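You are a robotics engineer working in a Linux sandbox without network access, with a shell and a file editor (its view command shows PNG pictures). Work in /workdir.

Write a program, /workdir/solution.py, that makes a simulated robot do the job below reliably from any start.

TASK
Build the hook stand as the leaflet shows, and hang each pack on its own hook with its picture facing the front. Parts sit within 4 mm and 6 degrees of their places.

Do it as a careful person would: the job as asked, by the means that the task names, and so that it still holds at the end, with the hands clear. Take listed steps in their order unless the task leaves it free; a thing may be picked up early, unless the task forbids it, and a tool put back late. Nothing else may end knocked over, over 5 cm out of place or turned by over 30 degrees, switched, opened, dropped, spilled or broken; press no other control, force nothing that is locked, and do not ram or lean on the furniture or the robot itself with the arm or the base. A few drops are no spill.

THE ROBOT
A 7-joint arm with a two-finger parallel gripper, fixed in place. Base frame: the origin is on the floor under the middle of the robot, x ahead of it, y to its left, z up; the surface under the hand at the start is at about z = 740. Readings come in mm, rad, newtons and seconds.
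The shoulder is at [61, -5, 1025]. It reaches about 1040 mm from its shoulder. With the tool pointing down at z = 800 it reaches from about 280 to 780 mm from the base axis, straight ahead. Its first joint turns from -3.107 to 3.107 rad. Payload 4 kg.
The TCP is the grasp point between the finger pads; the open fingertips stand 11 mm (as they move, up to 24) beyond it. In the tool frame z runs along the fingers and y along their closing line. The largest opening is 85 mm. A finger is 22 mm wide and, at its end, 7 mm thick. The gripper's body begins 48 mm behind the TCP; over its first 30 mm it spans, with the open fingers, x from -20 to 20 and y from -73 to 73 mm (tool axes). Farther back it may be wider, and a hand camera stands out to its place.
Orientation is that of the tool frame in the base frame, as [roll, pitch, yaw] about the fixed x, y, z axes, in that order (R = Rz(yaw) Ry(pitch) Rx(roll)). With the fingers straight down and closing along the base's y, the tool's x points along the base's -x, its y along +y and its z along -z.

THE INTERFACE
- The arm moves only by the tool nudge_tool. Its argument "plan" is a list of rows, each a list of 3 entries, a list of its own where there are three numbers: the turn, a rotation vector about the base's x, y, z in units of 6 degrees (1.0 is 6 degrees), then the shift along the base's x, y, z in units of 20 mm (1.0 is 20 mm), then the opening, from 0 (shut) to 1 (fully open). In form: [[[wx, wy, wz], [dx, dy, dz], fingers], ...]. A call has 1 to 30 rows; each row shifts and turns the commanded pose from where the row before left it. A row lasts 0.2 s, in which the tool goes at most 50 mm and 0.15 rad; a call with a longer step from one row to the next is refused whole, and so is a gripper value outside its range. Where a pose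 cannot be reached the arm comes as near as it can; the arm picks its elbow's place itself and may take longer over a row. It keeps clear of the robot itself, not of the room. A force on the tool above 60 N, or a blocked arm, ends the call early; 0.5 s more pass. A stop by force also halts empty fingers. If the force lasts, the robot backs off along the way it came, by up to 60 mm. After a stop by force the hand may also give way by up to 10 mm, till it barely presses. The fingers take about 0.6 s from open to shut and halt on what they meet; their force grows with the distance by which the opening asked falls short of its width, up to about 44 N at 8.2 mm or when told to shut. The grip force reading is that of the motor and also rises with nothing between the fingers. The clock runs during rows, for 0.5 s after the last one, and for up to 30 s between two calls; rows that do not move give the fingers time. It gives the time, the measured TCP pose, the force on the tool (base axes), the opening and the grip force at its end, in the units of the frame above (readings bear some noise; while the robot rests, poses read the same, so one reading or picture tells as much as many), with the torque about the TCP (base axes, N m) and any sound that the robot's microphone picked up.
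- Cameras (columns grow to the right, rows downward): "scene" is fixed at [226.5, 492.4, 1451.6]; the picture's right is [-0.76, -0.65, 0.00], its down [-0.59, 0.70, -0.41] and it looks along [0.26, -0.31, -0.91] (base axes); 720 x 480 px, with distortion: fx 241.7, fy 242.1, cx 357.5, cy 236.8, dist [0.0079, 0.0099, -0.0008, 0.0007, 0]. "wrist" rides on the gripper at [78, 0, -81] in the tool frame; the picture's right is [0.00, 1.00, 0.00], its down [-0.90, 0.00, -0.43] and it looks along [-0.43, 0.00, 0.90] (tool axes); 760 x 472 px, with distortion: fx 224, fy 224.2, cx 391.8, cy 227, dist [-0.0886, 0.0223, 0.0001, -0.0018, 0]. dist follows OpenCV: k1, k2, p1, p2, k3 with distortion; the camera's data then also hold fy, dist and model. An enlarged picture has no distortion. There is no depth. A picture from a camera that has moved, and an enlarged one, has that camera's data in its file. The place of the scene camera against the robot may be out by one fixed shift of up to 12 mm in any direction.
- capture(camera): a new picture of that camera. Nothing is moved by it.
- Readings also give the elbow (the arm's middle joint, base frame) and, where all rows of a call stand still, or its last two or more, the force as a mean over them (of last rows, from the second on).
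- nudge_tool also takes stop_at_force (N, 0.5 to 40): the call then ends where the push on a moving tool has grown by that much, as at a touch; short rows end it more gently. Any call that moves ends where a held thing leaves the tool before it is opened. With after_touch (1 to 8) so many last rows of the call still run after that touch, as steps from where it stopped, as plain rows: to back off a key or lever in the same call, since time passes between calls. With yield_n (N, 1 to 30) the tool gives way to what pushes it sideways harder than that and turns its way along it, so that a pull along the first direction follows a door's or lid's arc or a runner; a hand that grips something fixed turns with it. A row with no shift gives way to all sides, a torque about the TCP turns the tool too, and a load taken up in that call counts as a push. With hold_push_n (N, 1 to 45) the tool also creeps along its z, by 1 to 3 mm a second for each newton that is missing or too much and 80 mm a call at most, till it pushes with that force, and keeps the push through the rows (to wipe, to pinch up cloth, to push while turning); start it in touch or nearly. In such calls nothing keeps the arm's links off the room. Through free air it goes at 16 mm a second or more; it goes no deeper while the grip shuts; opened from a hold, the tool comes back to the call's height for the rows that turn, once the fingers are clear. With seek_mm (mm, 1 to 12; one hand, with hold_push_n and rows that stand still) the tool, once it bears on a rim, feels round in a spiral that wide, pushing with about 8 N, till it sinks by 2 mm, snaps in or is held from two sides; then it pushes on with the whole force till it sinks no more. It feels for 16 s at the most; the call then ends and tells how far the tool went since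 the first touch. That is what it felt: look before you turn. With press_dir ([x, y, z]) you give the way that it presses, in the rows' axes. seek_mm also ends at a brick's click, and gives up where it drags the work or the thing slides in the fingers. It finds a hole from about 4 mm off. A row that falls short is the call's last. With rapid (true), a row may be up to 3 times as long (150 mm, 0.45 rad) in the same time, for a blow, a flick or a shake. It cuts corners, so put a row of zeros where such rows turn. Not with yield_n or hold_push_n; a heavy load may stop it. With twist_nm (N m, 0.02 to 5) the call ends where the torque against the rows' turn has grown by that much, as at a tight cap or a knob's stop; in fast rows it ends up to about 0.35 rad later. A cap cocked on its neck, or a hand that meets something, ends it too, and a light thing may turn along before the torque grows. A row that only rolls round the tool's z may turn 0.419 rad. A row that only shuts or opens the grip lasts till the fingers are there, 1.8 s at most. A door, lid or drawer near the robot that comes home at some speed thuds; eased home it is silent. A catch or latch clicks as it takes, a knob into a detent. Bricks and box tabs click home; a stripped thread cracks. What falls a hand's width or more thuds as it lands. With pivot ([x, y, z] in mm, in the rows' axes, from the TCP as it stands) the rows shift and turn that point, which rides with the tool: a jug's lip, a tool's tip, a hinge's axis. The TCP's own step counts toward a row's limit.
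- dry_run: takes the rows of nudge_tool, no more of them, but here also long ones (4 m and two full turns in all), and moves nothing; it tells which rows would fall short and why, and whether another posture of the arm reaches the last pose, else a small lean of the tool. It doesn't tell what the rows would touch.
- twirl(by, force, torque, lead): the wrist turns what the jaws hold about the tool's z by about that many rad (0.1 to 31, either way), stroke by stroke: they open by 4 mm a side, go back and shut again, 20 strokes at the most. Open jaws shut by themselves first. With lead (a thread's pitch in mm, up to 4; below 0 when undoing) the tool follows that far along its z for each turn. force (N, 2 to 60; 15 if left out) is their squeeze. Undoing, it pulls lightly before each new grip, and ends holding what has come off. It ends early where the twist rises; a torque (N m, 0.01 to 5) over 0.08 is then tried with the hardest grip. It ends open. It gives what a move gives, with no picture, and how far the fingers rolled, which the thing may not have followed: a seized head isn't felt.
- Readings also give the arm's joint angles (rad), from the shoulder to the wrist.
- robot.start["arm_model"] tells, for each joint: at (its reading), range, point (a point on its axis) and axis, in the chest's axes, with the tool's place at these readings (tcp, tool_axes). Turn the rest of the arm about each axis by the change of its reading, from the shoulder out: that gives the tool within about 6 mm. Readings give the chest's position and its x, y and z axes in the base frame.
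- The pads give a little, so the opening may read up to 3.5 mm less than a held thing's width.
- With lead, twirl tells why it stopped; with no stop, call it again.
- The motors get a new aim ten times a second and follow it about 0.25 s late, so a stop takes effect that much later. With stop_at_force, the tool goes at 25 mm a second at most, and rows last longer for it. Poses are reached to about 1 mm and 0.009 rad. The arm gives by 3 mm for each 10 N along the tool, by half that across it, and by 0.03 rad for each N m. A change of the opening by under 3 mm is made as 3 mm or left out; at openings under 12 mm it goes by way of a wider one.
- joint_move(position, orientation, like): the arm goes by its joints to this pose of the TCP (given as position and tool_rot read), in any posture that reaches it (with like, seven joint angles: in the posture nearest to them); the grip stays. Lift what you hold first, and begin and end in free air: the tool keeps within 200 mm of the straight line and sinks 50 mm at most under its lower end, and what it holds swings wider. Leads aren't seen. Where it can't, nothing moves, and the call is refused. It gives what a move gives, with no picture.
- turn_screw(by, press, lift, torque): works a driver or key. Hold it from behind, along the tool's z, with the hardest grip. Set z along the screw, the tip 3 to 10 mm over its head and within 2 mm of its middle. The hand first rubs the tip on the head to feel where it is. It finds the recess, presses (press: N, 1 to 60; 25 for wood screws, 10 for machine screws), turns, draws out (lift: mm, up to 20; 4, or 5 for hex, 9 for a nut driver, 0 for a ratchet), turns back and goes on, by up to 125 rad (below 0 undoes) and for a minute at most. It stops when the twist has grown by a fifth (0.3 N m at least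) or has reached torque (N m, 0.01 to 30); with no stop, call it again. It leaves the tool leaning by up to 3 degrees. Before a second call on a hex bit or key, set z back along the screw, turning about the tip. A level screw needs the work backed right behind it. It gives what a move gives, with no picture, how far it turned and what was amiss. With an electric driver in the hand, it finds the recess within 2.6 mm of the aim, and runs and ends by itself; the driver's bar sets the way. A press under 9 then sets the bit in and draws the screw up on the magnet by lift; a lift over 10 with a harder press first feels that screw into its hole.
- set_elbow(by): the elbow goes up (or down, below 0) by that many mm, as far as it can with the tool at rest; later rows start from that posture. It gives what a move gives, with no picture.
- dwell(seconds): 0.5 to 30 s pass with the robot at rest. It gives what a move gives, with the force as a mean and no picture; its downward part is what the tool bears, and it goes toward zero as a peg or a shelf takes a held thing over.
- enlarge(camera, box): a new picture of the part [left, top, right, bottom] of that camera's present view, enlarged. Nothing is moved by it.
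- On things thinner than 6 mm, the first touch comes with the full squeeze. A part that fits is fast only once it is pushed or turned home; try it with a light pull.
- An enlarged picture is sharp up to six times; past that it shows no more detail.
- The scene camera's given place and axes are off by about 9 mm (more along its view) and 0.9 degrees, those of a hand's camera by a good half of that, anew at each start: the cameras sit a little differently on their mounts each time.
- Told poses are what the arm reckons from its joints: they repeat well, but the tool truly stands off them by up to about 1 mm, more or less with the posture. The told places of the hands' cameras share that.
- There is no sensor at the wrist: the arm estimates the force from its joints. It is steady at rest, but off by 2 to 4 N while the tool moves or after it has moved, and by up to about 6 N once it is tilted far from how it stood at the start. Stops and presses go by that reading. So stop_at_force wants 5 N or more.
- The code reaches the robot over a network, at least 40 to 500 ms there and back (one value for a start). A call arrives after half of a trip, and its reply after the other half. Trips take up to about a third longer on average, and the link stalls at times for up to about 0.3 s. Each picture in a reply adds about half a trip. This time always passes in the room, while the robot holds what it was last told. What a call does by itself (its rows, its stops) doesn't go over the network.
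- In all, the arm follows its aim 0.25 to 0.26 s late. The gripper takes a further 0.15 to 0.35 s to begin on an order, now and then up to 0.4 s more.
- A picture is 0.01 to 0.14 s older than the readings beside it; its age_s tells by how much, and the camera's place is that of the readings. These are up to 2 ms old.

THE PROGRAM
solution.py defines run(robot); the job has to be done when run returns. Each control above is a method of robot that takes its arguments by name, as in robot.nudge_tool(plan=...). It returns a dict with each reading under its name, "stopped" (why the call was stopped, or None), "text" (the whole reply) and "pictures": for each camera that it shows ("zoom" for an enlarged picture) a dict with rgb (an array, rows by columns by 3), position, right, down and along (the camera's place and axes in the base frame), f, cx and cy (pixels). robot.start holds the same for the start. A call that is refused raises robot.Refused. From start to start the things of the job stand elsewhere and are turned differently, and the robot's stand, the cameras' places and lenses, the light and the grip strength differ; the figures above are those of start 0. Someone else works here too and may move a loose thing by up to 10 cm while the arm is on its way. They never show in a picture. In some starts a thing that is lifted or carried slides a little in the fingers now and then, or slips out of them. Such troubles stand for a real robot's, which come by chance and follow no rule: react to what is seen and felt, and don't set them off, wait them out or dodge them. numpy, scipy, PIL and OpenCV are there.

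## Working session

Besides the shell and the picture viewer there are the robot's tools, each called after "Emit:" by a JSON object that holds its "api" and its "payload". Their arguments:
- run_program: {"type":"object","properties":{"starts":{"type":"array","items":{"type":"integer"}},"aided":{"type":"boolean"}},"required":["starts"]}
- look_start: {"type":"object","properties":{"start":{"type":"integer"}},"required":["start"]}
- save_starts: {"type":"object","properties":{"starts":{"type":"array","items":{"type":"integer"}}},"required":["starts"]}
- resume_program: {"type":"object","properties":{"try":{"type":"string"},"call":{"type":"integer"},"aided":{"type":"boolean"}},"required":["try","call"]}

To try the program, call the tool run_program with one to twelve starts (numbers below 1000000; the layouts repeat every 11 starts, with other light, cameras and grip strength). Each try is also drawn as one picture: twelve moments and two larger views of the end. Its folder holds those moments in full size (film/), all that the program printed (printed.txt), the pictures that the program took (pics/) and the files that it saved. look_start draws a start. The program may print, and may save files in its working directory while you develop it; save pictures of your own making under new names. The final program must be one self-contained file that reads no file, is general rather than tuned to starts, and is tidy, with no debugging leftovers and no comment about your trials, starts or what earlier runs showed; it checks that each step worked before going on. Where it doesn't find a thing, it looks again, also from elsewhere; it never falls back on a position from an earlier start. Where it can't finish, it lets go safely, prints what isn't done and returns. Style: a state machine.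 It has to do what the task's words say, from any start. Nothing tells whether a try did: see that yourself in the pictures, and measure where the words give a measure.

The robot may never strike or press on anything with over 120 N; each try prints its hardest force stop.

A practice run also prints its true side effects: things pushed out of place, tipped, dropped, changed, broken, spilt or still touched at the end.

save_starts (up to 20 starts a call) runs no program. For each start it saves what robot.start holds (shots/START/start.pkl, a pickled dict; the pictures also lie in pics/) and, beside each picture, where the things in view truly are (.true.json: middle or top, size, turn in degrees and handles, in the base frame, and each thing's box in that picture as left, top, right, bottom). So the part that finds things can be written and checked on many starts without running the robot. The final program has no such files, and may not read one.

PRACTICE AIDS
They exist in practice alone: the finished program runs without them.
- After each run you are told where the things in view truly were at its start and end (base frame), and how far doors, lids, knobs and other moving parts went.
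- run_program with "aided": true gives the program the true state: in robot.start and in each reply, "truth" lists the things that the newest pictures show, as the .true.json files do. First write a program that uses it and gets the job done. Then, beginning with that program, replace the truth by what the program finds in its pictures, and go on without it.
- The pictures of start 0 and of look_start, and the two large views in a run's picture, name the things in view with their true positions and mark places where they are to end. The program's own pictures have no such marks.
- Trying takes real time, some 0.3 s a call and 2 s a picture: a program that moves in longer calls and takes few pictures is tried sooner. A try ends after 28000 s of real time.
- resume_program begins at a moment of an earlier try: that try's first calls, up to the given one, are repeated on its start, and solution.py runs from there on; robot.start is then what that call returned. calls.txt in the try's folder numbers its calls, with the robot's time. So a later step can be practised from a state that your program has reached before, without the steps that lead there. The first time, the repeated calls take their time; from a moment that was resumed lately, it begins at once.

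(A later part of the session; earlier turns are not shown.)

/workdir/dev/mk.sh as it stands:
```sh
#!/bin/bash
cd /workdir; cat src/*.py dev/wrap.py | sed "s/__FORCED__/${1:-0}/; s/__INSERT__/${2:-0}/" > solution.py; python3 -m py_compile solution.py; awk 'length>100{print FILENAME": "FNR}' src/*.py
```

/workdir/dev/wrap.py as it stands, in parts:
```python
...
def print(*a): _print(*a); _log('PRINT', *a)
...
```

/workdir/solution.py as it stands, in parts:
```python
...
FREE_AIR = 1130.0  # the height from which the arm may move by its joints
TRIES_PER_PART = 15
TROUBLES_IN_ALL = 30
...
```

Emit:
{"api": "run_program", "payload": {"starts": [64,65,66,67,68,69,70,71,72,73,74], "aided": false}}

```text
start 64: the program ran to its end; ended at 688 s after 283 calls; force stops 0; side effects: none; picture: runs/036_start64/film.png
truly, at the start (base frame, mm): stand foot middle [349.0, 614.0, 761.0], turned -45.0 degrees; square post middle [556.0, 491.0, 823.0], turned -26.0 degrees; square post middle [534.0, 448.0, 823.0], turned -26.0 degrees; crossbar middle [286.0, 463.0, 752.0], turned -72.0 degrees; loop hook middle [499.0, 407.0, 771.0], turned -116.0 degrees; bag clip pack middle [177.0, 695.0, 792.0], turned -95.0 degrees; loop hook middle [473.0, 355.0, 771.0], turned -116.0 degrees; jar label pack middle [184.0, 799.0, 792.0], turned -41.0 degrees; loop hook middle [448.0, 303.0, 771.0], turned -116.0 degrees; drying sachet pack middle [161.0, 598.0, 792.0], turned -128.0 degrees; hook block middle [506.0, 390.0, 762.0], turned -116.0 degrees
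truly, at the end (base frame, mm): stand foot middle [358.0, 576.0, 761.0], turned -45.0 degrees; square post middle [300.0, 682.0, 827.0], turned -45.0 degrees; square post middle [464.0, 520.0, 827.0], turned -45.0 degrees; crossbar middle [381.0, 601.0, 895.0], turned 135.0 degrees; loop hook middle [309.0, 629.0, 887.0], turned -45.0 degrees; bag clip pack middle [307.0, 628.0, 836.0], turned -45.0 degrees; loop hook middle [360.0, 578.0, 887.0], turned -45.0 degrees; jar label pack middle [358.0, 578.0, 836.0], turned -46.0 degrees; loop hook middle [411.0, 528.0, 887.0], turned -45.0 degrees; drying sachet pack middle [411.0, 530.0, 836.0], turned -45.0 degrees
GRIP: the post 1 has left the fingers
The stand is complete.

start 65: the program ran to its end; ended at 1780 s after 496 calls; force stops 0; side effects: none; picture: runs/036_start65/film.png
truly, at the start (base frame, mm): stand foot middle [324.0, 491.0, 761.0], turned -42.0 degrees; square post middle [550.0, 316.0, 823.0], turned -44.0 degrees; square post middle [517.0, 282.0, 823.0], turned -44.0 degrees; crossbar middle [205.0, 389.0, 752.0], turned 151.0 degrees; loop hook middle [471.0, 253.0, 771.0], turned -134.0 degrees; bag clip pack middle [141.0, 578.0, 792.0], turned -10.0 degrees; loop hook middle [431.0, 211.0, 771.0], turned -134.0 degrees; jar label pack middle [210.0, 637.0, 792.0], turned 71.0 degrees; loop hook middle [391.0, 169.0, 771.0], turned -134.0 degrees; drying sachet pack middle [67.0, 570.0, 792.0], turned 112.0 degrees; leaflet middle [435.0, 663.0, 873.0], turned -39.0 degrees; hook block middle [473.0, 235.0, 762.0], turned -134.0 degrees
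truly, at the end (base frame, mm): stand foot middle [324.0, 491.0, 761.0], turned -42.0 degrees; square post middle [433.0, 440.0, 827.0], turned 48.0 degrees; square post middle [260.0, 593.0, 827.0], turned 48.0 degrees; crossbar middle [345.0, 515.0, 895.0], turned -42.0 degrees; loop hook middle [324.0, 492.0, 886.0], turned -42.0 degrees; bag clip pack middle [141.0, 578.0, 792.0], turned -10.0 degrees; loop hook middle [379.0, 444.0, 886.0], turned -42.0 degrees; jar label pack middle [325.0, 492.0, 835.0], turned -42.0 degrees; loop hook middle [280.0, 531.0, 889.0], turned -43.0 degrees; drying sachet pack middle [67.0, 570.0, 792.0], turned 112.0 degrees
truly, parts that move: yellow mailer right lid wing turns from 90 (shut) to 0 (open) degrees: 0 at the start, 0 to 0 on the way, 0 at the end
CARRY: the hook 3 has left the fingers
CARRY: the foot is not where it was
REVIEW: the hook 3 is not as it was put
APPROACH: the hook 3 is not where it was
SEEK: the hook 3 is nowhere to be seen
SEEK: the hook 3 is nowhere to be seen
SEEK: the hook 3 is nowhere to be seen
Not in place: hook 3, blue pack, purple pack

start 66: the program ran to its end; ended at 543 s after 258 calls; force stops 0; side effects: none; picture: runs/036_start66/film.png
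truly, at the start (base frame, mm): stand foot middle [270.0, 477.0, 761.0], turned -41.0 degrees; square post middle [457.0, 374.0, 823.0], turned -27.0 degrees; square post middle [435.0, 331.0, 823.0], turned -27.0 degrees; crossbar middle [169.0, 376.0, 752.0], turned -66.0 degrees; loop hook middle [399.0, 291.0, 771.0], turned -117.0 degrees; bag clip pack middle [57.0, 543.0, 792.0], turned -35.0 degrees; loop hook middle [373.0, 239.0, 771.0], turned -117.0 degrees; jar label pack middle [194.0, 655.0, 792.0], turned -50.0 degrees; loop hook middle [347.0, 188.0, 771.0], turned -117.0 degrees; drying sachet pack middle [68.0, 605.0, 792.0], turned -51.0 degrees; sale flash middle [599.0, 146.0, 783.0], turned -45.0 degrees; top rail middle [567.0, 58.0, 751.0], turned -45.0 degrees; sign stem middle [670.0, 76.0, 781.0], turned 135.0 degrees; sign frame middle [680.0, 171.0, 799.0], turned -45.0 degrees; fitting block middle [652.0, 143.0, 749.0], turned -45.0 degrees; hook block middle [406.0, 274.0, 762.0], turned -117.0 degrees
truly, at the end (base frame, mm): stand foot middle [270.0, 477.0, 761.0], turned -41.0 degrees; square post middle [380.0, 428.0, 827.0], turned 49.0 degrees; square post middle [206.0, 578.0, 827.0], turned 49.0 degrees; crossbar middle [292.0, 503.0, 895.0], turned 139.0 degrees; loop hook middle [327.0, 433.0, 887.0], turned -41.0 degrees; bag clip pack middle [216.0, 525.0, 836.0], turned -40.0 degrees; loop hook middle [217.0, 527.0, 887.0], turned -41.0 degrees; jar label pack middle [273.0, 479.0, 836.0], turned -40.0 degrees; loop hook middle [272.0, 480.0, 887.0], turned -41.0 degrees; drying sachet pack middle [327.0, 432.0, 836.0], turned -40.0 degrees
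truly, parts that move: yellow mailer right inner wall turns from 90 (shut) to 0 (open) degrees: 0 at the start, 0 to 0 on the way, 0 at the end; yellow mailer right wall top turns from 90 (shut) to 0 (open) degrees: 0 at the start, 0 to 0 on the way, 0 at the end; yellow mailer right back ear turns from 90 (shut) to 0 (open) degrees: 0 at the start, 0 to 0 on the way, 0 at the end; yellow mailer right lid wing turns from 90 (shut) to 0 (open) degrees: 0 at the start, 0 to 0 on the way, 0 at the end; yellow mailer right outer wall turns from 90 (shut) to 0 (open) degrees: 0 at the start, 0 to 0 on the way, 0 at the end
GRIP: the hook 1 has left the fingers
The stand is complete.

start 67: the program ran to its end; ended at 583 s after 253 calls; force stops 0; side effects: none; picture: runs/036_start67/film.png
truly, at the start (base frame, mm): stand foot middle [428.0, 554.0, 761.0], turned -35.0 degrees; square post middle [680.0, 372.0, 823.0], turned -66.0 degrees; square post middle [636.0, 353.0, 823.0], turned -66.0 degrees; crossbar middle [275.0, 406.0, 752.0], turned -30.0 degrees; loop hook middle [583.0, 344.0, 771.0], turned -156.0 degrees; bag clip pack middle [213.0, 645.0, 792.0], turned -24.0 degrees; loop hook middle [530.0, 321.0, 771.0], turned -156.0 degrees; jar label pack middle [322.0, 719.0, 792.0], turned -73.0 degrees; loop hook middle [477.0, 298.0, 771.0], turned -156.0 degrees; drying sachet pack middle [174.0, 572.0, 792.0], turned -63.0 degrees; hook block middle [577.0, 327.0, 762.0], turned -156.0 degrees; sale flash middle [705.0, 182.0, 783.0], turned -45.0 degrees
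truly, at the end (base frame, mm): stand foot middle [405.0, 513.0, 761.0], turned -35.0 degrees; square post middle [519.0, 476.0, 827.0], turned -35.0 degrees; square post middle [331.0, 607.0, 827.0], turned 55.0 degrees; crossbar middle [424.0, 541.0, 895.0], turned 145.0 degrees; loop hook middle [347.0, 558.0, 887.0], turned -35.0 degrees; bag clip pack middle [347.0, 556.0, 836.0], turned -35.0 degrees; loop hook middle [465.0, 475.0, 887.0], turned -35.0 degrees; jar label pack middle [406.0, 515.0, 836.0], turned -35.0 degrees; loop hook middle [406.0, 517.0, 887.0], turned -35.0 degrees; drying sachet pack middle [465.0, 473.0, 836.0], turned -35.0 degrees
truly, parts that move: yellow mailer right inner wall turns from 90 (shut) to 0 (open) degrees: 0 at the start, 0 to 0 on the way, 0 at the end
The stand is complete.

start 68: the program ran to its end; ended at 574 s after 263 calls; force stops 0; side effects: none; picture: runs/036_start68/film.png
truly, at the start (base frame, mm): stand foot middle [411.0, 487.0, 761.0], turned -42.0 degrees; square post middle [691.0, 392.0, 823.0], turned -44.0 degrees; square post middle [657.0, 357.0, 823.0], turned -44.0 degrees; crossbar middle [244.0, 417.0, 752.0], turned -46.0 degrees; loop hook middle [612.0, 329.0, 771.0], turned -134.0 degrees; bag clip pack middle [252.0, 619.0, 792.0], turned 140.0 degrees; loop hook middle [572.0, 287.0, 771.0], turned -134.0 degrees; jar label pack middle [324.0, 668.0, 792.0], turned -47.0 degrees; loop hook middle [532.0, 245.0, 771.0], turned -134.0 degrees; drying sachet pack middle [231.0, 571.0, 792.0], turned -57.0 degrees; top rail middle [709.0, 58.0, 751.0], turned -45.0 degrees; sale flash middle [740.0, 146.0, 783.0], turned -45.0 degrees; hook block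 middle [613.0, 311.0, 762.0], turned -134.0 degrees; sign stem middle [811.0, 76.0, 781.0], turned 135.0 degrees; fitting block middle [793.0, 143.0, 749.0], turned -45.0 degrees; sign frame middle [822.0, 171.0, 799.0], turned -45.0 degrees
truly, at the end (base frame, mm): stand foot middle [411.0, 487.0, 761.0], turned -42.0 degrees; square post middle [520.0, 436.0, 827.0], turned 49.0 degrees; square post middle [348.0, 589.0, 827.0], turned 49.0 degrees; crossbar middle [433.0, 512.0, 895.0], turned 139.0 degrees; loop hook middle [358.0, 537.0, 887.0], turned -41.0 degrees; bag clip pack middle [358.0, 535.0, 836.0], turned -41.0 degrees; loop hook middle [413.0, 489.0, 887.0], turned -41.0 degrees; jar label pack middle [411.0, 488.0, 836.0], turned -42.0 degrees; loop hook middle [467.0, 442.0, 887.0], turned -41.0 degrees; drying sachet pack middle [466.0, 441.0, 836.0], turned -42.0 degrees
INSERT: the foot is not where it was
The stand is complete.

start 69: the program ran to its end; ended at 1924 s after 487 calls; force stops 0; side effects: hook on the floor; picture: runs/036_start69/film.png
truly, at the start (base frame, mm): stand foot middle [460.0, 511.0, 761.0], turned 145.0 degrees; square post middle [673.0, 322.0, 823.0], turned -56.0 degrees; square post middle [633.0, 295.0, 823.0], turned -56.0 degrees; crossbar middle [309.0, 375.0, 752.0], turned -41.0 degrees; loop hook middle [582.0, 277.0, 771.0], turned -146.0 degrees; bag clip pack middle [202.0, 590.0, 792.0], turned -68.0 degrees; loop hook middle [534.0, 245.0, 771.0], turned -146.0 degrees; jar label pack middle [279.0, 615.0, 792.0], turned -25.0 degrees; loop hook middle [486.0, 213.0, 771.0], turned -146.0 degrees; drying sachet pack middle [266.0, 523.0, 792.0], turned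 -61.0 degrees; hook block middle [579.0, 259.0, 762.0], turned -146.0 degrees
truly, at the end (base frame, mm): stand foot middle [451.0, 500.0, 761.0], turned 144.0 degrees; square post middle [337.0, 539.0, 827.0], turned -126.0 degrees; square post middle [524.0, 405.0, 827.0], turned -126.0 degrees; crossbar middle [430.0, 472.0, 894.0], turned -36.0 degrees; loop hook middle [390.0, 540.0, 888.0], turned 144.0 degrees; bag clip pack middle [202.0, 590.0, 792.0], turned -68.0 degrees; loop hook middle [449.0, 497.0, 888.0], turned 144.0 degrees; jar label pack middle [279.0, 615.0, 792.0], turned -25.0 degrees; drying sachet pack middle [266.0, 523.0, 792.0], turned -61.0 degrees
truly, parts that move: yellow mailer right inner wall turns from 90 (shut) to 0 (open) degrees: 0 at the start, 0 to 0 on the way, 0 at the end; yellow mailer right wall top turns from 90 (shut) to 0 (open) degrees: 0 at the start, 0 to 0 on the way, 0 at the end; yellow mailer right outer wall turns from 90 (shut) to 0 (open) degrees: 0 at the start, 0 to 0 on the way, 0 at the end
CARRY: the hook 3 has left the fingers
CARRY: the hook 3 has left the fingers
SEEK: the hook 3 is nowhere to be seen
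SEEK: the hook 3 is nowhere to be seen
SEEK: the hook 3 is nowhere to be seen
SEEK: the hook 3 is nowhere to be seen
Not in place: hook 3, blue pack, green pack, purple pack

start 70: the program ran to its end; ended at 548 s after 248 calls; force stops 0; side effects: none; picture: runs/036_start70/film.png
truly, at the start (base frame, mm): stand foot middle [376.0, 526.0, 761.0], turned -137.0 degrees; square post middle [591.0, 492.0, 823.0], turned -54.0 degrees; square post middle [552.0, 464.0, 823.0], turned -54.0 degrees; crossbar middle [99.0, 615.0, 752.0], turned 145.0 degrees; loop hook middle [503.0, 444.0, 771.0], turned -144.0 degrees; bag clip pack middle [320.0, 768.0, 792.0], turned 21.0 degrees; loop hook middle [456.0, 409.0, 771.0], turned -144.0 degrees; jar label pack middle [295.0, 668.0, 792.0], turned -29.0 degrees; loop hook middle [409.0, 375.0, 771.0], turned -144.0 degrees; drying sachet pack middle [110.0, 719.0, 792.0], turned -44.0 degrees; top rail middle [638.0, 199.0, 751.0], turned -45.0 degrees; sale flash middle [670.0, 288.0, 783.0], turned -45.0 degrees; sign stem middle [740.0, 217.0, 781.0], turned 135.0 degrees; fitting block middle [723.0, 284.0, 749.0], turned -45.0 degrees
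truly, at the end (base frame, mm): stand foot middle [376.0, 526.0, 761.0], turned -137.0 degrees; square post middle [315.0, 423.0, 827.0], turned -47.0 degrees; square post middle [484.0, 578.0, 827.0], turned -47.0 degrees; crossbar middle [399.0, 501.0, 895.0], turned -137.0 degrees; loop hook middle [432.0, 573.0, 887.0], turned -137.0 degrees; bag clip pack middle [431.0, 573.0, 836.0], turned -137.0 degrees; loop hook middle [325.0, 474.0, 887.0], turned -137.0 degrees; jar label pack middle [379.0, 523.0, 836.0], turned -138.0 degrees; loop hook middle [378.0, 523.0, 887.0], turned -137.0 degrees; drying sachet pack middle [322.0, 478.0, 836.0], turned -138.0 degrees
The stand is complete.

start 71: the program ran to its end; ended at 444 s after 220 calls; force stops 0; side effects: none; picture: runs/036_start71/film.png
truly, at the start (base frame, mm): stand foot middle [337.0, 555.0, 761.0], turned -58.0 degrees; square post middle [483.0, 409.0, 823.0], turned -22.0 degrees; square post middle [465.0, 365.0, 823.0], turned -22.0 degrees; crossbar middle [177.0, 436.0, 752.0], turned -48.0 degrees; loop hook middle [433.0, 322.0, 771.0], turned -112.0 degrees; bag clip pack middle [155.0, 566.0, 792.0], turned -17.0 degrees; loop hook middle [411.0, 268.0, 771.0], turned -112.0 degrees; jar label pack middle [181.0, 690.0, 792.0], turned 116.0 degrees; loop hook middle [389.0, 214.0, 771.0], turned -112.0 degrees; drying sachet pack middle [78.0, 634.0, 792.0], turned -18.0 degrees; hook block middle [441.0, 305.0, 762.0], turned -112.0 degrees; leaflet middle [539.0, 649.0, 873.0], turned -48.0 degrees; sale flash middle [634.0, 182.0, 783.0], turned -45.0 degrees; sign frame middle [716.0, 206.0, 799.0], turned -45.0 degrees; top rail middle [602.0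, 93.0, 751.0], turned -45.0 degrees; fitting block middle [687.0, 178.0, 749.0], turned -45.0 degrees
truly, at the end (base frame, mm): stand foot middle [337.0, 555.0, 761.0], turned -58.0 degrees; square post middle [306.0, 671.0, 827.0], turned 32.0 degrees; square post middle [427.0, 476.0, 827.0], turned 32.0 degrees; crossbar middle [366.0, 573.0, 895.0], turned 122.0 degrees; loop hook middle [302.0, 618.0, 887.0], turned -58.0 degrees; bag clip pack middle [302.0, 618.0, 836.0], turned -58.0 degrees; loop hook middle [340.0, 557.0, 887.0], turned -58.0 degrees; jar label pack middle [339.0, 555.0, 836.0], turned -58.0 degrees; loop hook middle [378.0, 496.0, 887.0], turned -58.0 degrees; drying sachet pack middle [378.0, 495.0, 836.0], turned -58.0 degrees
truly, parts that move: yellow mailer right inner wall turns from 90 (shut) to 0 (open) degrees: 0 at the start, 0 to 0 on the way, 0 at the end; yellow mailer right wall top turns from 90 (shut) to 0 (open) degrees: 0 at the start, 0 to 0 on the way, 0 at the end; yellow mailer right outer wall turns from 90 (shut) to 0 (open) degrees: 0 at the start, 0 to 0 on the way, 0 at the end
The stand is complete.

start 72: the program ran to its end; ended at 726 s after 321 calls; force stops 0; side effects: none; picture: runs/036_start72/film.png
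truly, at the start (base frame, mm): stand foot middle [434.0, 487.0, 761.0], turned -58.0 degrees; square post middle [633.0, 326.0, 823.0], turned -59.0 degrees; square post middle [592.0, 301.0, 823.0], turned -59.0 degrees; crossbar middle [197.0, 435.0, 752.0], turned -30.0 degrees; loop hook middle [540.0, 286.0, 771.0], turned -149.0 degrees; bag clip pack middle [238.0, 580.0, 792.0], turned 52.0 degrees; loop hook middle [491.0, 256.0, 771.0], turned -149.0 degrees; jar label pack middle [316.0, 626.0, 792.0], turned -90.0 degrees; loop hook middle [441.0, 226.0, 771.0], turned -149.0 degrees; drying sachet pack middle [189.0, 640.0, 792.0], turned -32.0 degrees; snack box middle [40.0, 684.0, 750.0], turned 48.0 degrees
truly, at the end (base frame, mm): stand foot middle [434.0, 487.0, 761.0], turned -58.0 degrees; square post middle [403.0, 603.0, 827.0], turned 32.0 degrees; square post middle [524.0, 408.0, 827.0], turned 32.0 degrees; crossbar middle [463.0, 505.0, 895.0], turned 122.0 degrees; loop hook middle [399.0, 550.0, 887.0], turned -58.0 degrees; bag clip pack middle [397.0, 549.0, 836.0], turned -58.0 degrees; loop hook middle [437.0, 489.0, 887.0], turned -58.0 degrees; jar label pack middle [436.0, 488.0, 836.0], turned -58.0 degrees; loop hook middle [474.0, 429.0, 887.0], turned -58.0 degrees; drying sachet pack middle [472.0, 429.0, 836.0], turned -59.0 degrees
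truly, parts that move: yellow mailer right inner wall turns from 90 (shut) to 0 (open) degrees: 0 at the start, 0 to 0 on the way, 0 at the end; yellow mailer right wall top turns from 90 (shut) to 0 (open) degrees: 0 at the start, 0 to 0 on the way, 0 at the end; yellow mailer right lid wing turns from 90 (shut) to 0 (open) degrees: 0 at the start, 0 to 0 on the way, 0 at the end; yellow mailer right back ear turns from 90 (shut) to 0 (open) degrees: 0 at the start, 0 to 0 on the way, 0 at the end
GRIP: the post 2 has left the fingers
GRIP: could not take hold of the crossbar
CARRY: the crossbar has left the fingers
The stand is complete.

start 73: the program ran to its end; ended at 828 s after 364 calls; force stops 0; side effects: none; picture: runs/036_start73/film.png
truly, at the start (base frame, mm): stand foot middle [395.0, 550.0, 761.0], turned 160.0 degrees; square post middle [621.0, 385.0, 823.0], turned -44.0 degrees; square post middle [587.0, 351.0, 823.0], turned -44.0 degrees; crossbar middle [322.0, 426.0, 752.0], turned -43.0 degrees; loop hook middle [541.0, 323.0, 771.0], turned -134.0 degrees; bag clip pack middle [199.0, 650.0, 792.0], turned -75.0 degrees; loop hook middle [501.0, 282.0, 771.0], turned -134.0 degrees; jar label pack middle [237.0, 712.0, 792.0], turned -56.0 degrees; loop hook middle [460.0, 240.0, 771.0], turned -134.0 degrees; drying sachet pack middle [159.0, 528.0, 792.0], turned -34.0 degrees; hook block middle [542.0, 305.0, 762.0], turned -134.0 degrees; sale flash middle [705.0, 182.0, 783.0], turned -45.0 degrees; top rail middle [673.0, 93.0, 751.0], turned -45.0 degrees
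truly, at the end (base frame, mm): stand foot middle [381.0, 534.0, 761.0], turned 159.0 degrees; square post middle [261.0, 543.0, 827.0], turned -111.0 degrees; square post middle [476.0, 461.0, 827.0], turned -111.0 degrees; crossbar middle [369.0, 503.0, 895.0], turned -21.0 degrees; loop hook middle [380.0, 531.0, 887.0], turned 159.0 degrees; bag clip pack middle [448.0, 509.0, 836.0], turned 160.0 degrees; loop hook middle [447.0, 506.0, 887.0], turned 159.0 degrees; jar label pack middle [381.0, 535.0, 836.0], turned 159.0 degrees; loop hook middle [312.0, 557.0, 887.0], turned 159.0 degrees; drying sachet pack middle [313.0, 558.0, 836.0], turned 160.0 degrees
truly, parts that move: yellow mailer right inner wall turns from 90 (shut) to 0 (open) degrees: 0 at the start, 0 to 0 on the way, 0 at the end; yellow mailer right wall top turns from 90 (shut) to 0 (open) degrees: 0 at the start, 0 to 0 on the way, 0 at the end
CARRY: the hook 3 has left the fingers
CARRY: the purple pack has left the fingers
The stand is complete.

start 74: the program ran to its end; ended at 526 s after 242 calls; force stops 0; side effects: none; picture: runs/036_start74/film.png
truly, at the start (base frame, mm): stand foot middle [297.0, 571.0, 761.0], turned 138.0 degrees; square post middle [558.0, 448.0, 823.0], turned -53.0 degrees; square post middle [520.0, 419.0, 823.0], turned -53.0 degrees; crossbar middle [143.0, 537.0, 752.0], turned 140.0 degrees; loop hook middle [471.0, 398.0, 771.0], turned -143.0 degrees; bag clip pack middle [139.0, 727.0, 792.0], turned -30.0 degrees; loop hook middle [424.0, 363.0, 771.0], turned -143.0 degrees; jar label pack middle [186.0, 759.0, 792.0], turned -134.0 degrees; loop hook middle [378.0, 329.0, 771.0], turned -143.0 degrees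; drying sachet pack middle [101.0, 686.0, 792.0], turned -64.0 degrees; sale flash middle [634.0, 252.0, 783.0], turned -45.0 degrees; top rail middle [602.0, 164.0, 751.0], turned -45.0 degrees; hook block middle [469.0, 380.0, 762.0], turned -143.0 degrees; sign stem middle [705.0, 182.0, 781.0], turned 135.0 degrees; sign frame middle [716.0, 277.0, 799.0], turned -45.0 degrees; fitting block middle [687.0, 249.0, 749.0], turned -45.0 degrees
truly, at the end (base frame, mm): stand foot middle [297.0, 571.0, 761.0], turned 138.0 degrees; square post middle [189.0, 621.0, 827.0], turned 48.0 degrees; square post middle [360.0, 469.0, 827.0], turned -132.0 degrees; crossbar middle [274.0, 546.0, 895.0], turned 138.0 degrees; loop hook middle [241.0, 616.0, 887.0], turned 138.0 degrees; bag clip pack middle [351.0, 525.0, 836.0], turned 138.0 degrees; loop hook middle [295.0, 568.0, 887.0], turned 138.0 degrees; jar label pack middle [298.0, 572.0, 836.0], turned 139.0 degrees; loop hook middle [349.0, 521.0, 887.0], turned 138.0 degrees; drying sachet pack middle [243.0, 616.0, 836.0], turned 138.0 degrees
truly, parts that move: yellow mailer right back ear turns from 90 (shut) to 0 (open) degrees: 0 at the start, 0 to 0 on the way, 0 at the end; yellow mailer right lid wing turns from 90 (shut) to 0 (open) degrees: 0 at the start, 0 to 0 on the way, 0 at the end; yellow mailer right inner wall turns from 90 (shut) to 0 (open) degrees: 0 at the start, 0 to 0 on the way, 0 at the end
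The stand is complete.
```

```bash
cd /workdir && head -c 1500 runs/036_start69/calls.txt; echo; grep -n -i 'left' runs/036_start69/calls.txt runs/036_start65/calls.txt | cut -c1-250; ls runs/036_start69/pics | wc -l; cat runs/036_start69/pics/$(ls runs/036_start69/pics | grep json | sed -n 20p)
```

```text
1 1.5 s nudge_tool
2 6.3 s nudge_tool
3 6.5 s enlarge
4 8.7 s nudge_tool
5 8.9 s enlarge
6 11.3 s nudge_tool
7 11.5 s enlarge
8 14.7 s nudge_tool
9 15.0 s enlarge
10 17.6 s nudge_tool
11 17.8 s enlarge
12 20.5 s nudge_tool
13 20.8 s enlarge
14 38.0 s nudge_tool
15 38.3 s enlarge
16 44.4 s nudge_tool
17 44.7 s enlarge
18 46.2 s nudge_tool
19 50.2 s nudge_tool
20 52.0 s nudge_tool
21 53.9 s nudge_tool
22 55.9 s nudge_tool
23 58.7 s nudge_tool
24 59.0 s enlarge
25 63.1 s nudge_tool
26 63.3 s enlarge
27 69.2 s nudge_tool
28 69.5 s enlarge
29 71.1 s nudge_tool
30 75.0 s nudge_tool
31 76.6 s nudge_tool
32 78.6 s nudge_tool
33 80.2 s nudge_tool
34 83.0 s nudge_tool
35 83.2 s enlarge
36 90.5 s nudge_tool
37 92.5 s nudge_tool
38 92.8 s enlarge
39 95.3 s nudge_tool
40 95.6 s enlarge
41 98.3 s nudge_tool
42 98.6 s enlarge
43 104.3 s nudge_tool
44 104.6 s enlarge
45 105.3 s enlarge
46 106.5 s nudge_tool
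47 110.5 s nudge_tool
48 112.1 s nudge_tool
49 112.4 s enlarge
50 115.4 s nudge_tool
51 120.3 s nudge_tool
52 120.5 s enlarge
53 128.2 s nudge_tool
54 128.4 s enlarge
55 129.4 s enlarge
56 131.3 s nudge_tool
57 134.5 s nudge_tool
58 134.7 s enlarge
59 136.9 s nudge_tool
60 139.7 s nudge_tool
61 140.0 s enlarge
62 143.9 s nudge_tool
63 144.1 s enlarge
64 144.5 s enlarge
65 145.8 s nudge_tool
66 149.8 s nudge_tool
67 151.5 s nudge_tool
68 151.8 s enlarge
69 154.9 s nudge_tool
70 160.3 s nudge_tool
71 160.5 s enlarge
72 168.1 s nudge_tool
73 168.4 s enlarge
74 169.3 s enlarge
75 171.2 s nudg
352
{"position": [696.8, 337.8, 972.5], "right": [0.5567, -0.8307, -0.0016], "down": [-0.7464, -0.501, 0.4381], "along": [-0.3648, -0.2427, -0.8989], "f": 659.1, "cx": 374.0, "cy": 145.7, "age_s": 0.134}
```

View /workdir/runs/036_start65/film.png

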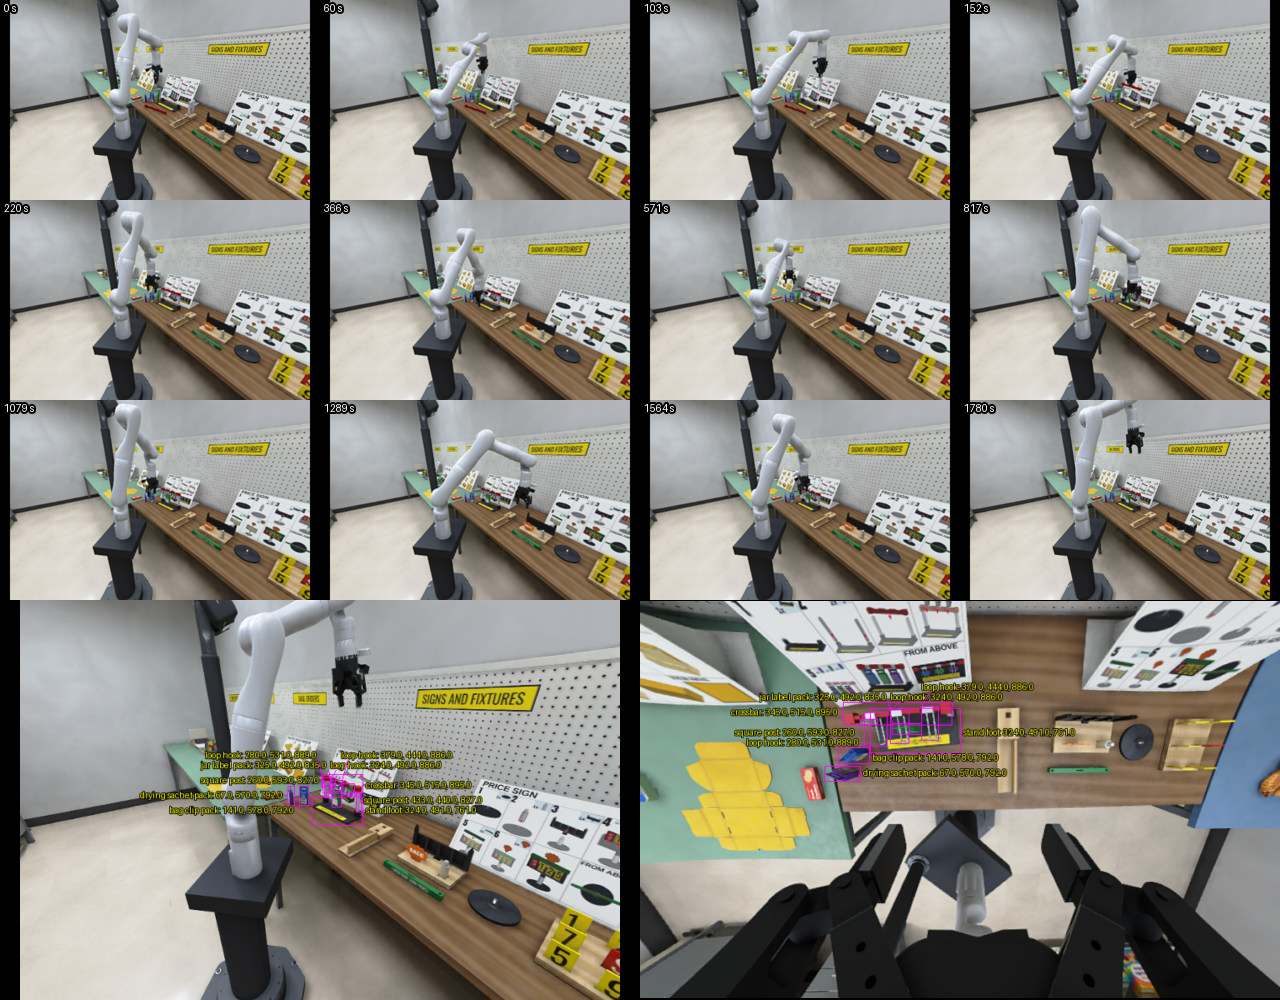

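```bash
cd /workdir && cat > dev/pics.py <<'EOF'
import sys,glob,json,cv2,numpy as np
run,a,b=sys.argv[1],int(sys.argv[2]),int(sys.argv[3]); cols=int(sys.argv[4]) if len(sys.argv)>4 else 6
L=[l.split() for l in open(f'/workdir/runs/{run}/calls.txt')]; E=[(int(l[0]),l[1]) for l in L if 'enlarge' in l]
F=sorted(glob.glob(f'/workdir/runs/{run}/pics/*_zoom.png')); ims=[]; w=1980//cols; h=w*473//760
for (n,t),f in zip(E,F):
    if a<=n<=b:
        im=cv2.resize(cv2.imread(f),(w,h),interpolation=cv2.INTER_AREA); cv2.rectangle(im,(0,0),(110,18),(0,0,0),-1); cv2.putText(im,f'{n} {t}',(2,14),0,0.5,(0,255,255),1); ims.append(im)
while len(ims)%cols: ims.append(ims[0]*0)
cv2.imwrite('/workdir/v/a.jpg',np.vstack([np.hstack(ims[i:i+cols]) for i in range(0,len(ims),cols)]),[1,88]); print(len(E),len(F),len(ims))
EOF
python3 dev/pics.py 036_start65 105 235 8
```

```text
186 186 48
```

View /workdir/v/a.jpg

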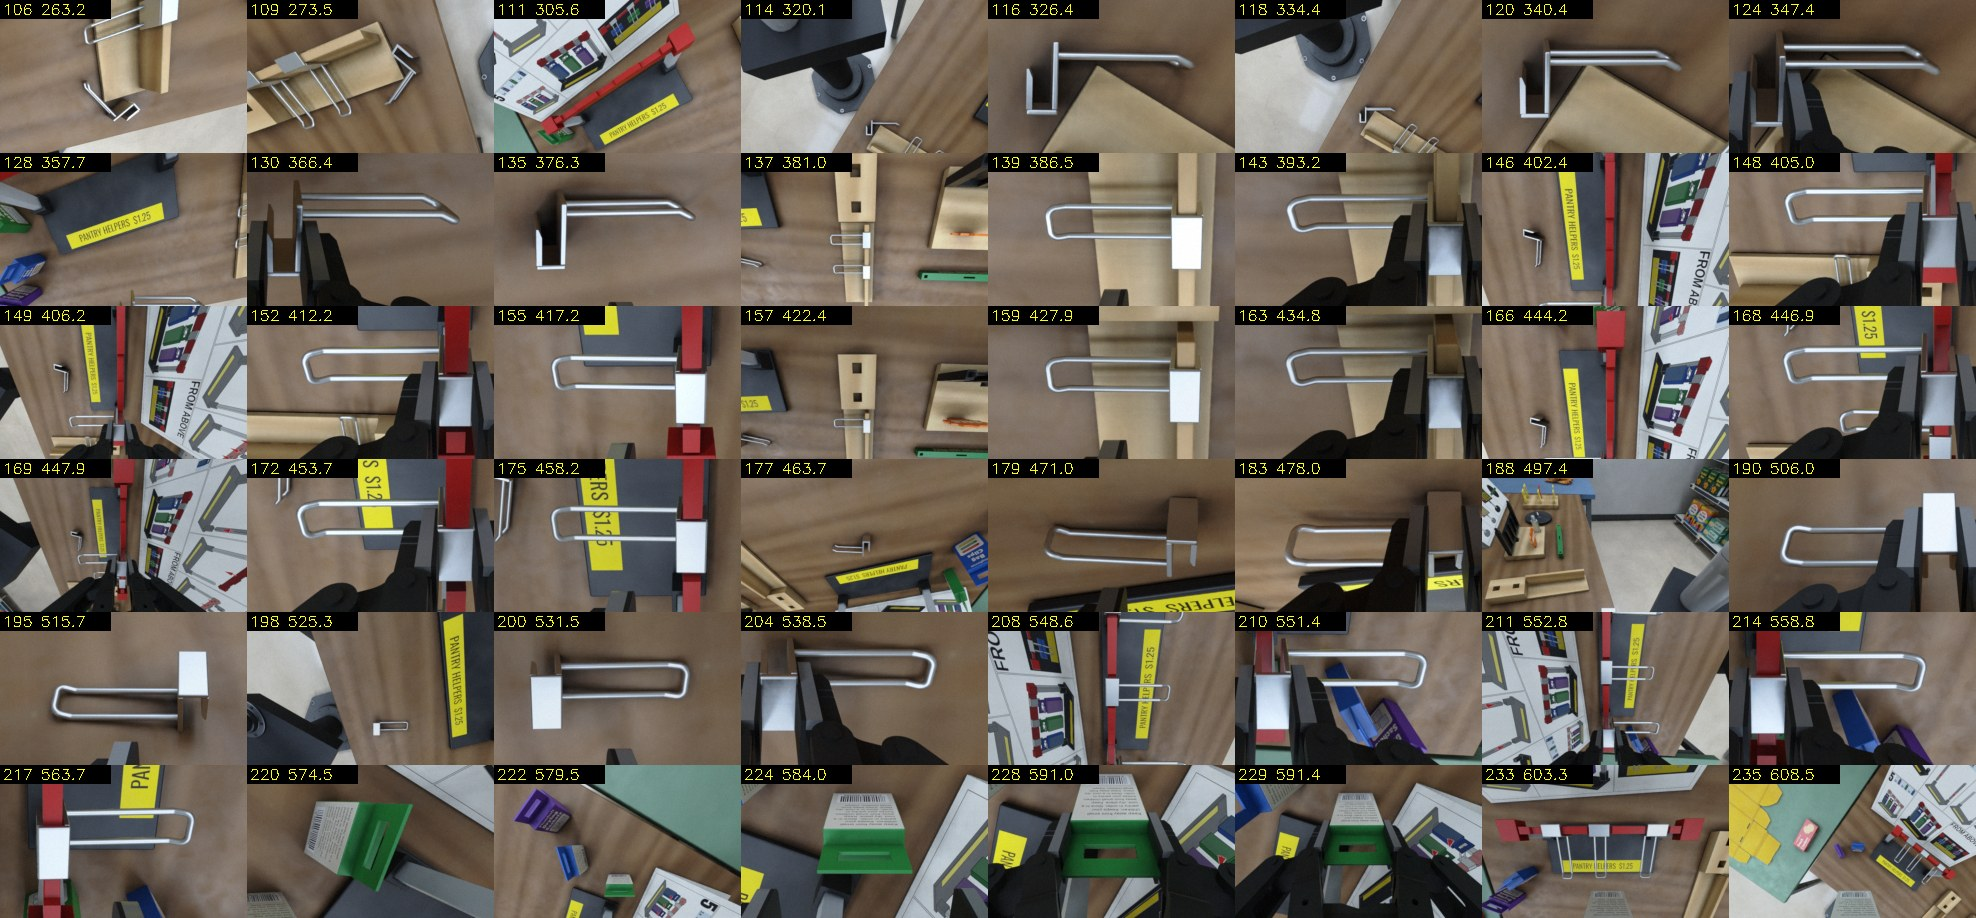

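```bash
cd /workdir && bash dev/mk.sh && sed -i 's/^TRIES_PER_PART = 15/TRIES_PER_PART = 9/' solution.py && python3 dev/pics.py 036_start65 208 217 2
```

```text
186 186 6
```

View /workdir/v/a.jpg

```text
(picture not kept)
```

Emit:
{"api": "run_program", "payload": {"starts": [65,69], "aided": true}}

```text
start 65: the program ran to its end; ended at 571 s after 252 calls; force stops 0; side effects: none; picture: runs/037_start65/film.png
truly, at the start (base frame, mm): stand foot middle [324.0, 491.0, 761.0], turned -42.0 degrees; square post middle [550.0, 316.0, 823.0], turned -44.0 degrees; square post middle [517.0, 282.0, 823.0], turned -44.0 degrees; crossbar middle [205.0, 389.0, 752.0], turned 151.0 degrees; loop hook middle [471.0, 253.0, 771.0], turned -134.0 degrees; bag clip pack middle [141.0, 578.0, 792.0], turned -10.0 degrees; loop hook middle [431.0, 211.0, 771.0], turned -134.0 degrees; jar label pack middle [210.0, 637.0, 792.0], turned 71.0 degrees; loop hook middle [391.0, 169.0, 771.0], turned -134.0 degrees; drying sachet pack middle [67.0, 570.0, 792.0], turned 112.0 degrees; leaflet middle [435.0, 663.0, 873.0], turned -39.0 degrees; hook block middle [473.0, 235.0, 762.0], turned -134.0 degrees
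truly, at the end (base frame, mm): stand foot middle [324.0, 491.0, 761.0], turned -42.0 degrees; square post middle [433.0, 441.0, 827.0], turned 48.0 degrees; square post middle [261.0, 593.0, 827.0], turned -42.0 degrees; crossbar middle [347.0, 517.0, 895.0], turned -42.0 degrees; loop hook middle [272.0, 542.0, 887.0], turned -42.0 degrees; bag clip pack middle [272.0, 540.0, 836.0], turned -41.0 degrees; loop hook middle [326.0, 494.0, 887.0], turned -42.0 degrees; jar label pack middle [326.0, 493.0, 836.0], turned -42.0 degrees; loop hook middle [380.0, 447.0, 887.0], turned -42.0 degrees; drying sachet pack middle [379.0, 445.0, 836.0], turned -42.0 degrees
truly, parts that move: yellow mailer right lid wing turns from 90 (shut) to 0 (open) degrees: 0 at the start, 0 to 0 on the way, 0 at the end
CARRY: the post 1 has left the fingers
The stand is complete.

start 69: the program ran to its end; ended at 686 s after 310 calls; force stops 0; side effects: none; picture: runs/037_start69/film.png
truly, at the start (base frame, mm): stand foot middle [460.0, 511.0, 761.0], turned 145.0 degrees; square post middle [673.0, 322.0, 823.0], turned -56.0 degrees; square post middle [633.0, 295.0, 823.0], turned -56.0 degrees; crossbar middle [309.0, 375.0, 752.0], turned -41.0 degrees; loop hook middle [582.0, 277.0, 771.0], turned -146.0 degrees; bag clip pack middle [202.0, 590.0, 792.0], turned -68.0 degrees; loop hook middle [534.0, 245.0, 771.0], turned -146.0 degrees; jar label pack middle [279.0, 615.0, 792.0], turned -25.0 degrees; loop hook middle [486.0, 213.0, 771.0], turned -146.0 degrees; drying sachet pack middle [266.0, 523.0, 792.0], turned -61.0 degrees; hook block middle [579.0, 259.0, 762.0], turned -146.0 degrees
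truly, at the end (base frame, mm): stand foot middle [451.0, 500.0, 761.0], turned 144.0 degrees; square post middle [338.0, 539.0, 827.0], turned -126.0 degrees; square post middle [524.0, 405.0, 827.0], turned -126.0 degrees; crossbar middle [431.0, 472.0, 895.0], turned -36.0 degrees; loop hook middle [508.0, 455.0, 887.0], turned 144.0 degrees; bag clip pack middle [508.0, 458.0, 836.0], turned 145.0 degrees; loop hook middle [390.0, 540.0, 887.0], turned 144.0 degrees; jar label pack middle [451.0, 499.0, 836.0], turned 144.0 degrees; loop hook middle [448.0, 498.0, 887.0], turned 144.0 degrees; drying sachet pack middle [392.0, 541.0, 836.0], turned 144.0 degrees
truly, parts that move: yellow mailer right inner wall turns from 90 (shut) to 0 (open) degrees: 0 at the start, 0 to 0 on the way, 0 at the end; yellow mailer right wall top turns from 90 (shut) to 0 (open) degrees: 0 at the start, 0 to 0 on the way, 0 at the end; yellow mailer right outer wall turns from 90 (shut) to 0 (open) degrees: 0 at the start, 0 to 0 on the way, 0 at the end
VERIFY: the purple pack is not as it was put
The stand is complete.
```

```bash
cd /workdir && python3 dev/pics.py 036_start65 235 345 8; python3 dev/brief.py 037 | grep -v cpu | cut -c1-190
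```

```text
186 186 48
===== 037_start65
[CARRY post 1]  #23 t55 nudge n30 gNone p[ 471.2 394. 1081.1] F[ 0.2 -0.2 0.9] w0.0 f27.3 dq0.33 e34 stopped in row 14: the held thing left the tool
[CARRY post 1] PRINT CARRY: the post 1 has left the fingers
[SEEK post 1]  seek4 post 1 spot [482. 373.7 775. ] n3 r0.85 at [482.2 372.6 815.1] tilt 180 [([483.0, 372.0, 815.0], 0)]
[CARRY green pack]  w70 purple pack r0.68 v455 f412 d[-1. 0.9 -0. ] [-0. -0. -0.2] at[ 65.6 569.8 792. ]
[INSERT purple pack]  m84 purple pack r0.68 v197 f677 d[-0.1 -2. -2.9] [ 0.6 0. -0. ] err[-2.8 -1.8 -3.8] tilt 0.6/1 yaw -42/-42
[INSERT blue pack]  m94 blue pack r0.80 v161 f644 d[ 0.3 -1. -2.2] [-0.2 -0.1 0.1] err[-2.5 -1.4 -2.9] tilt 0.1/1 yaw -41/-41
[PARK] PRINT The stand is complete.
END ba(-71,2,96 y1 t1) cr(-0,35,155 y0 t3) dr(72,3,96 y0 t1) ja(0,3,96 y0 t1) lo(-1,4,147 y0 t5) lo(-73,3,147 y0 t5) lo(71,5,147 y0 t5) sq(-115,34,87 y0 t0) sq(114,36,87 y0 t0)
===== 037_start69
[INSERT hook 3]  m42 hook 3 r0.81 v271 f880 d[-1.5 0.5 -2.5] [-0.4 -1.2 -0.3] err[-0.4 -2.4 3.9] tilt 1.2/2 yaw 144/144
[INSERT hook 1]  m59 hook 1 r0.80 v288 f895 d[ 0.7 0.2 -0.7] [ 0. -0.4 -0.3] err[-2.7 0. -0.7] tilt 0.4/1 yaw 144/144
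[INSERT purple pack]  m72 purple pack r0.90 v389 f562 d[ 0.1 1.9 -7. ] [ 1. -0. 0.] err[-1.7 -0.5 -0.8] tilt 0.6/1 yaw 145/144
[INSERT purple pack]  m74 purple pack r0.89 v371 f614 d[-0. -6.7 -3.7] [ 0.1 0. -0.1] err[-1.4 -0.9 -0.9] tilt 0.3/1 yaw 145/144
[VERIFY purple pack]  m75 purple pack r0.90 v269 f942 d[-0.1 -6.1 -2.2] [ 1.2 -0. 0. ] err[-0.9 -0.4 0.8] tilt 1.2/1 yaw 144/144
[VERIFY purple pack] PRINT VERIFY: the purple pack is not as it was put
[CHOOSE purple pack]  plan green pack slot None lean 0 cost 0.0 w46 open 68/68 spot [443.7 288.4 740. ] up [0. 0. 1.]
[SET_DOWN green pack]  #269 t594 nudge n14 g6 p[444.1 286.9 817.4] F[ 0.6 -1. 1.5] w45.5 f5.9 dq0.38 e37 stopped in row 12: the force on the tool changed by as much as was asked
[PARK] PRINT The stand is complete.
END ba(-71,0,96 y1 t1) cr(-0,34,155 y0 t3) dr(72,2,96 y0 t1) ja(-1,1,96 y0 t1) lo(-73,3,147 y0 t5) lo(1,3,147 y0 t5) lo(73,3,147 y0 t5) sq(-115,34,87 y0 t0) sq(114,35,87 y0 t0)
```

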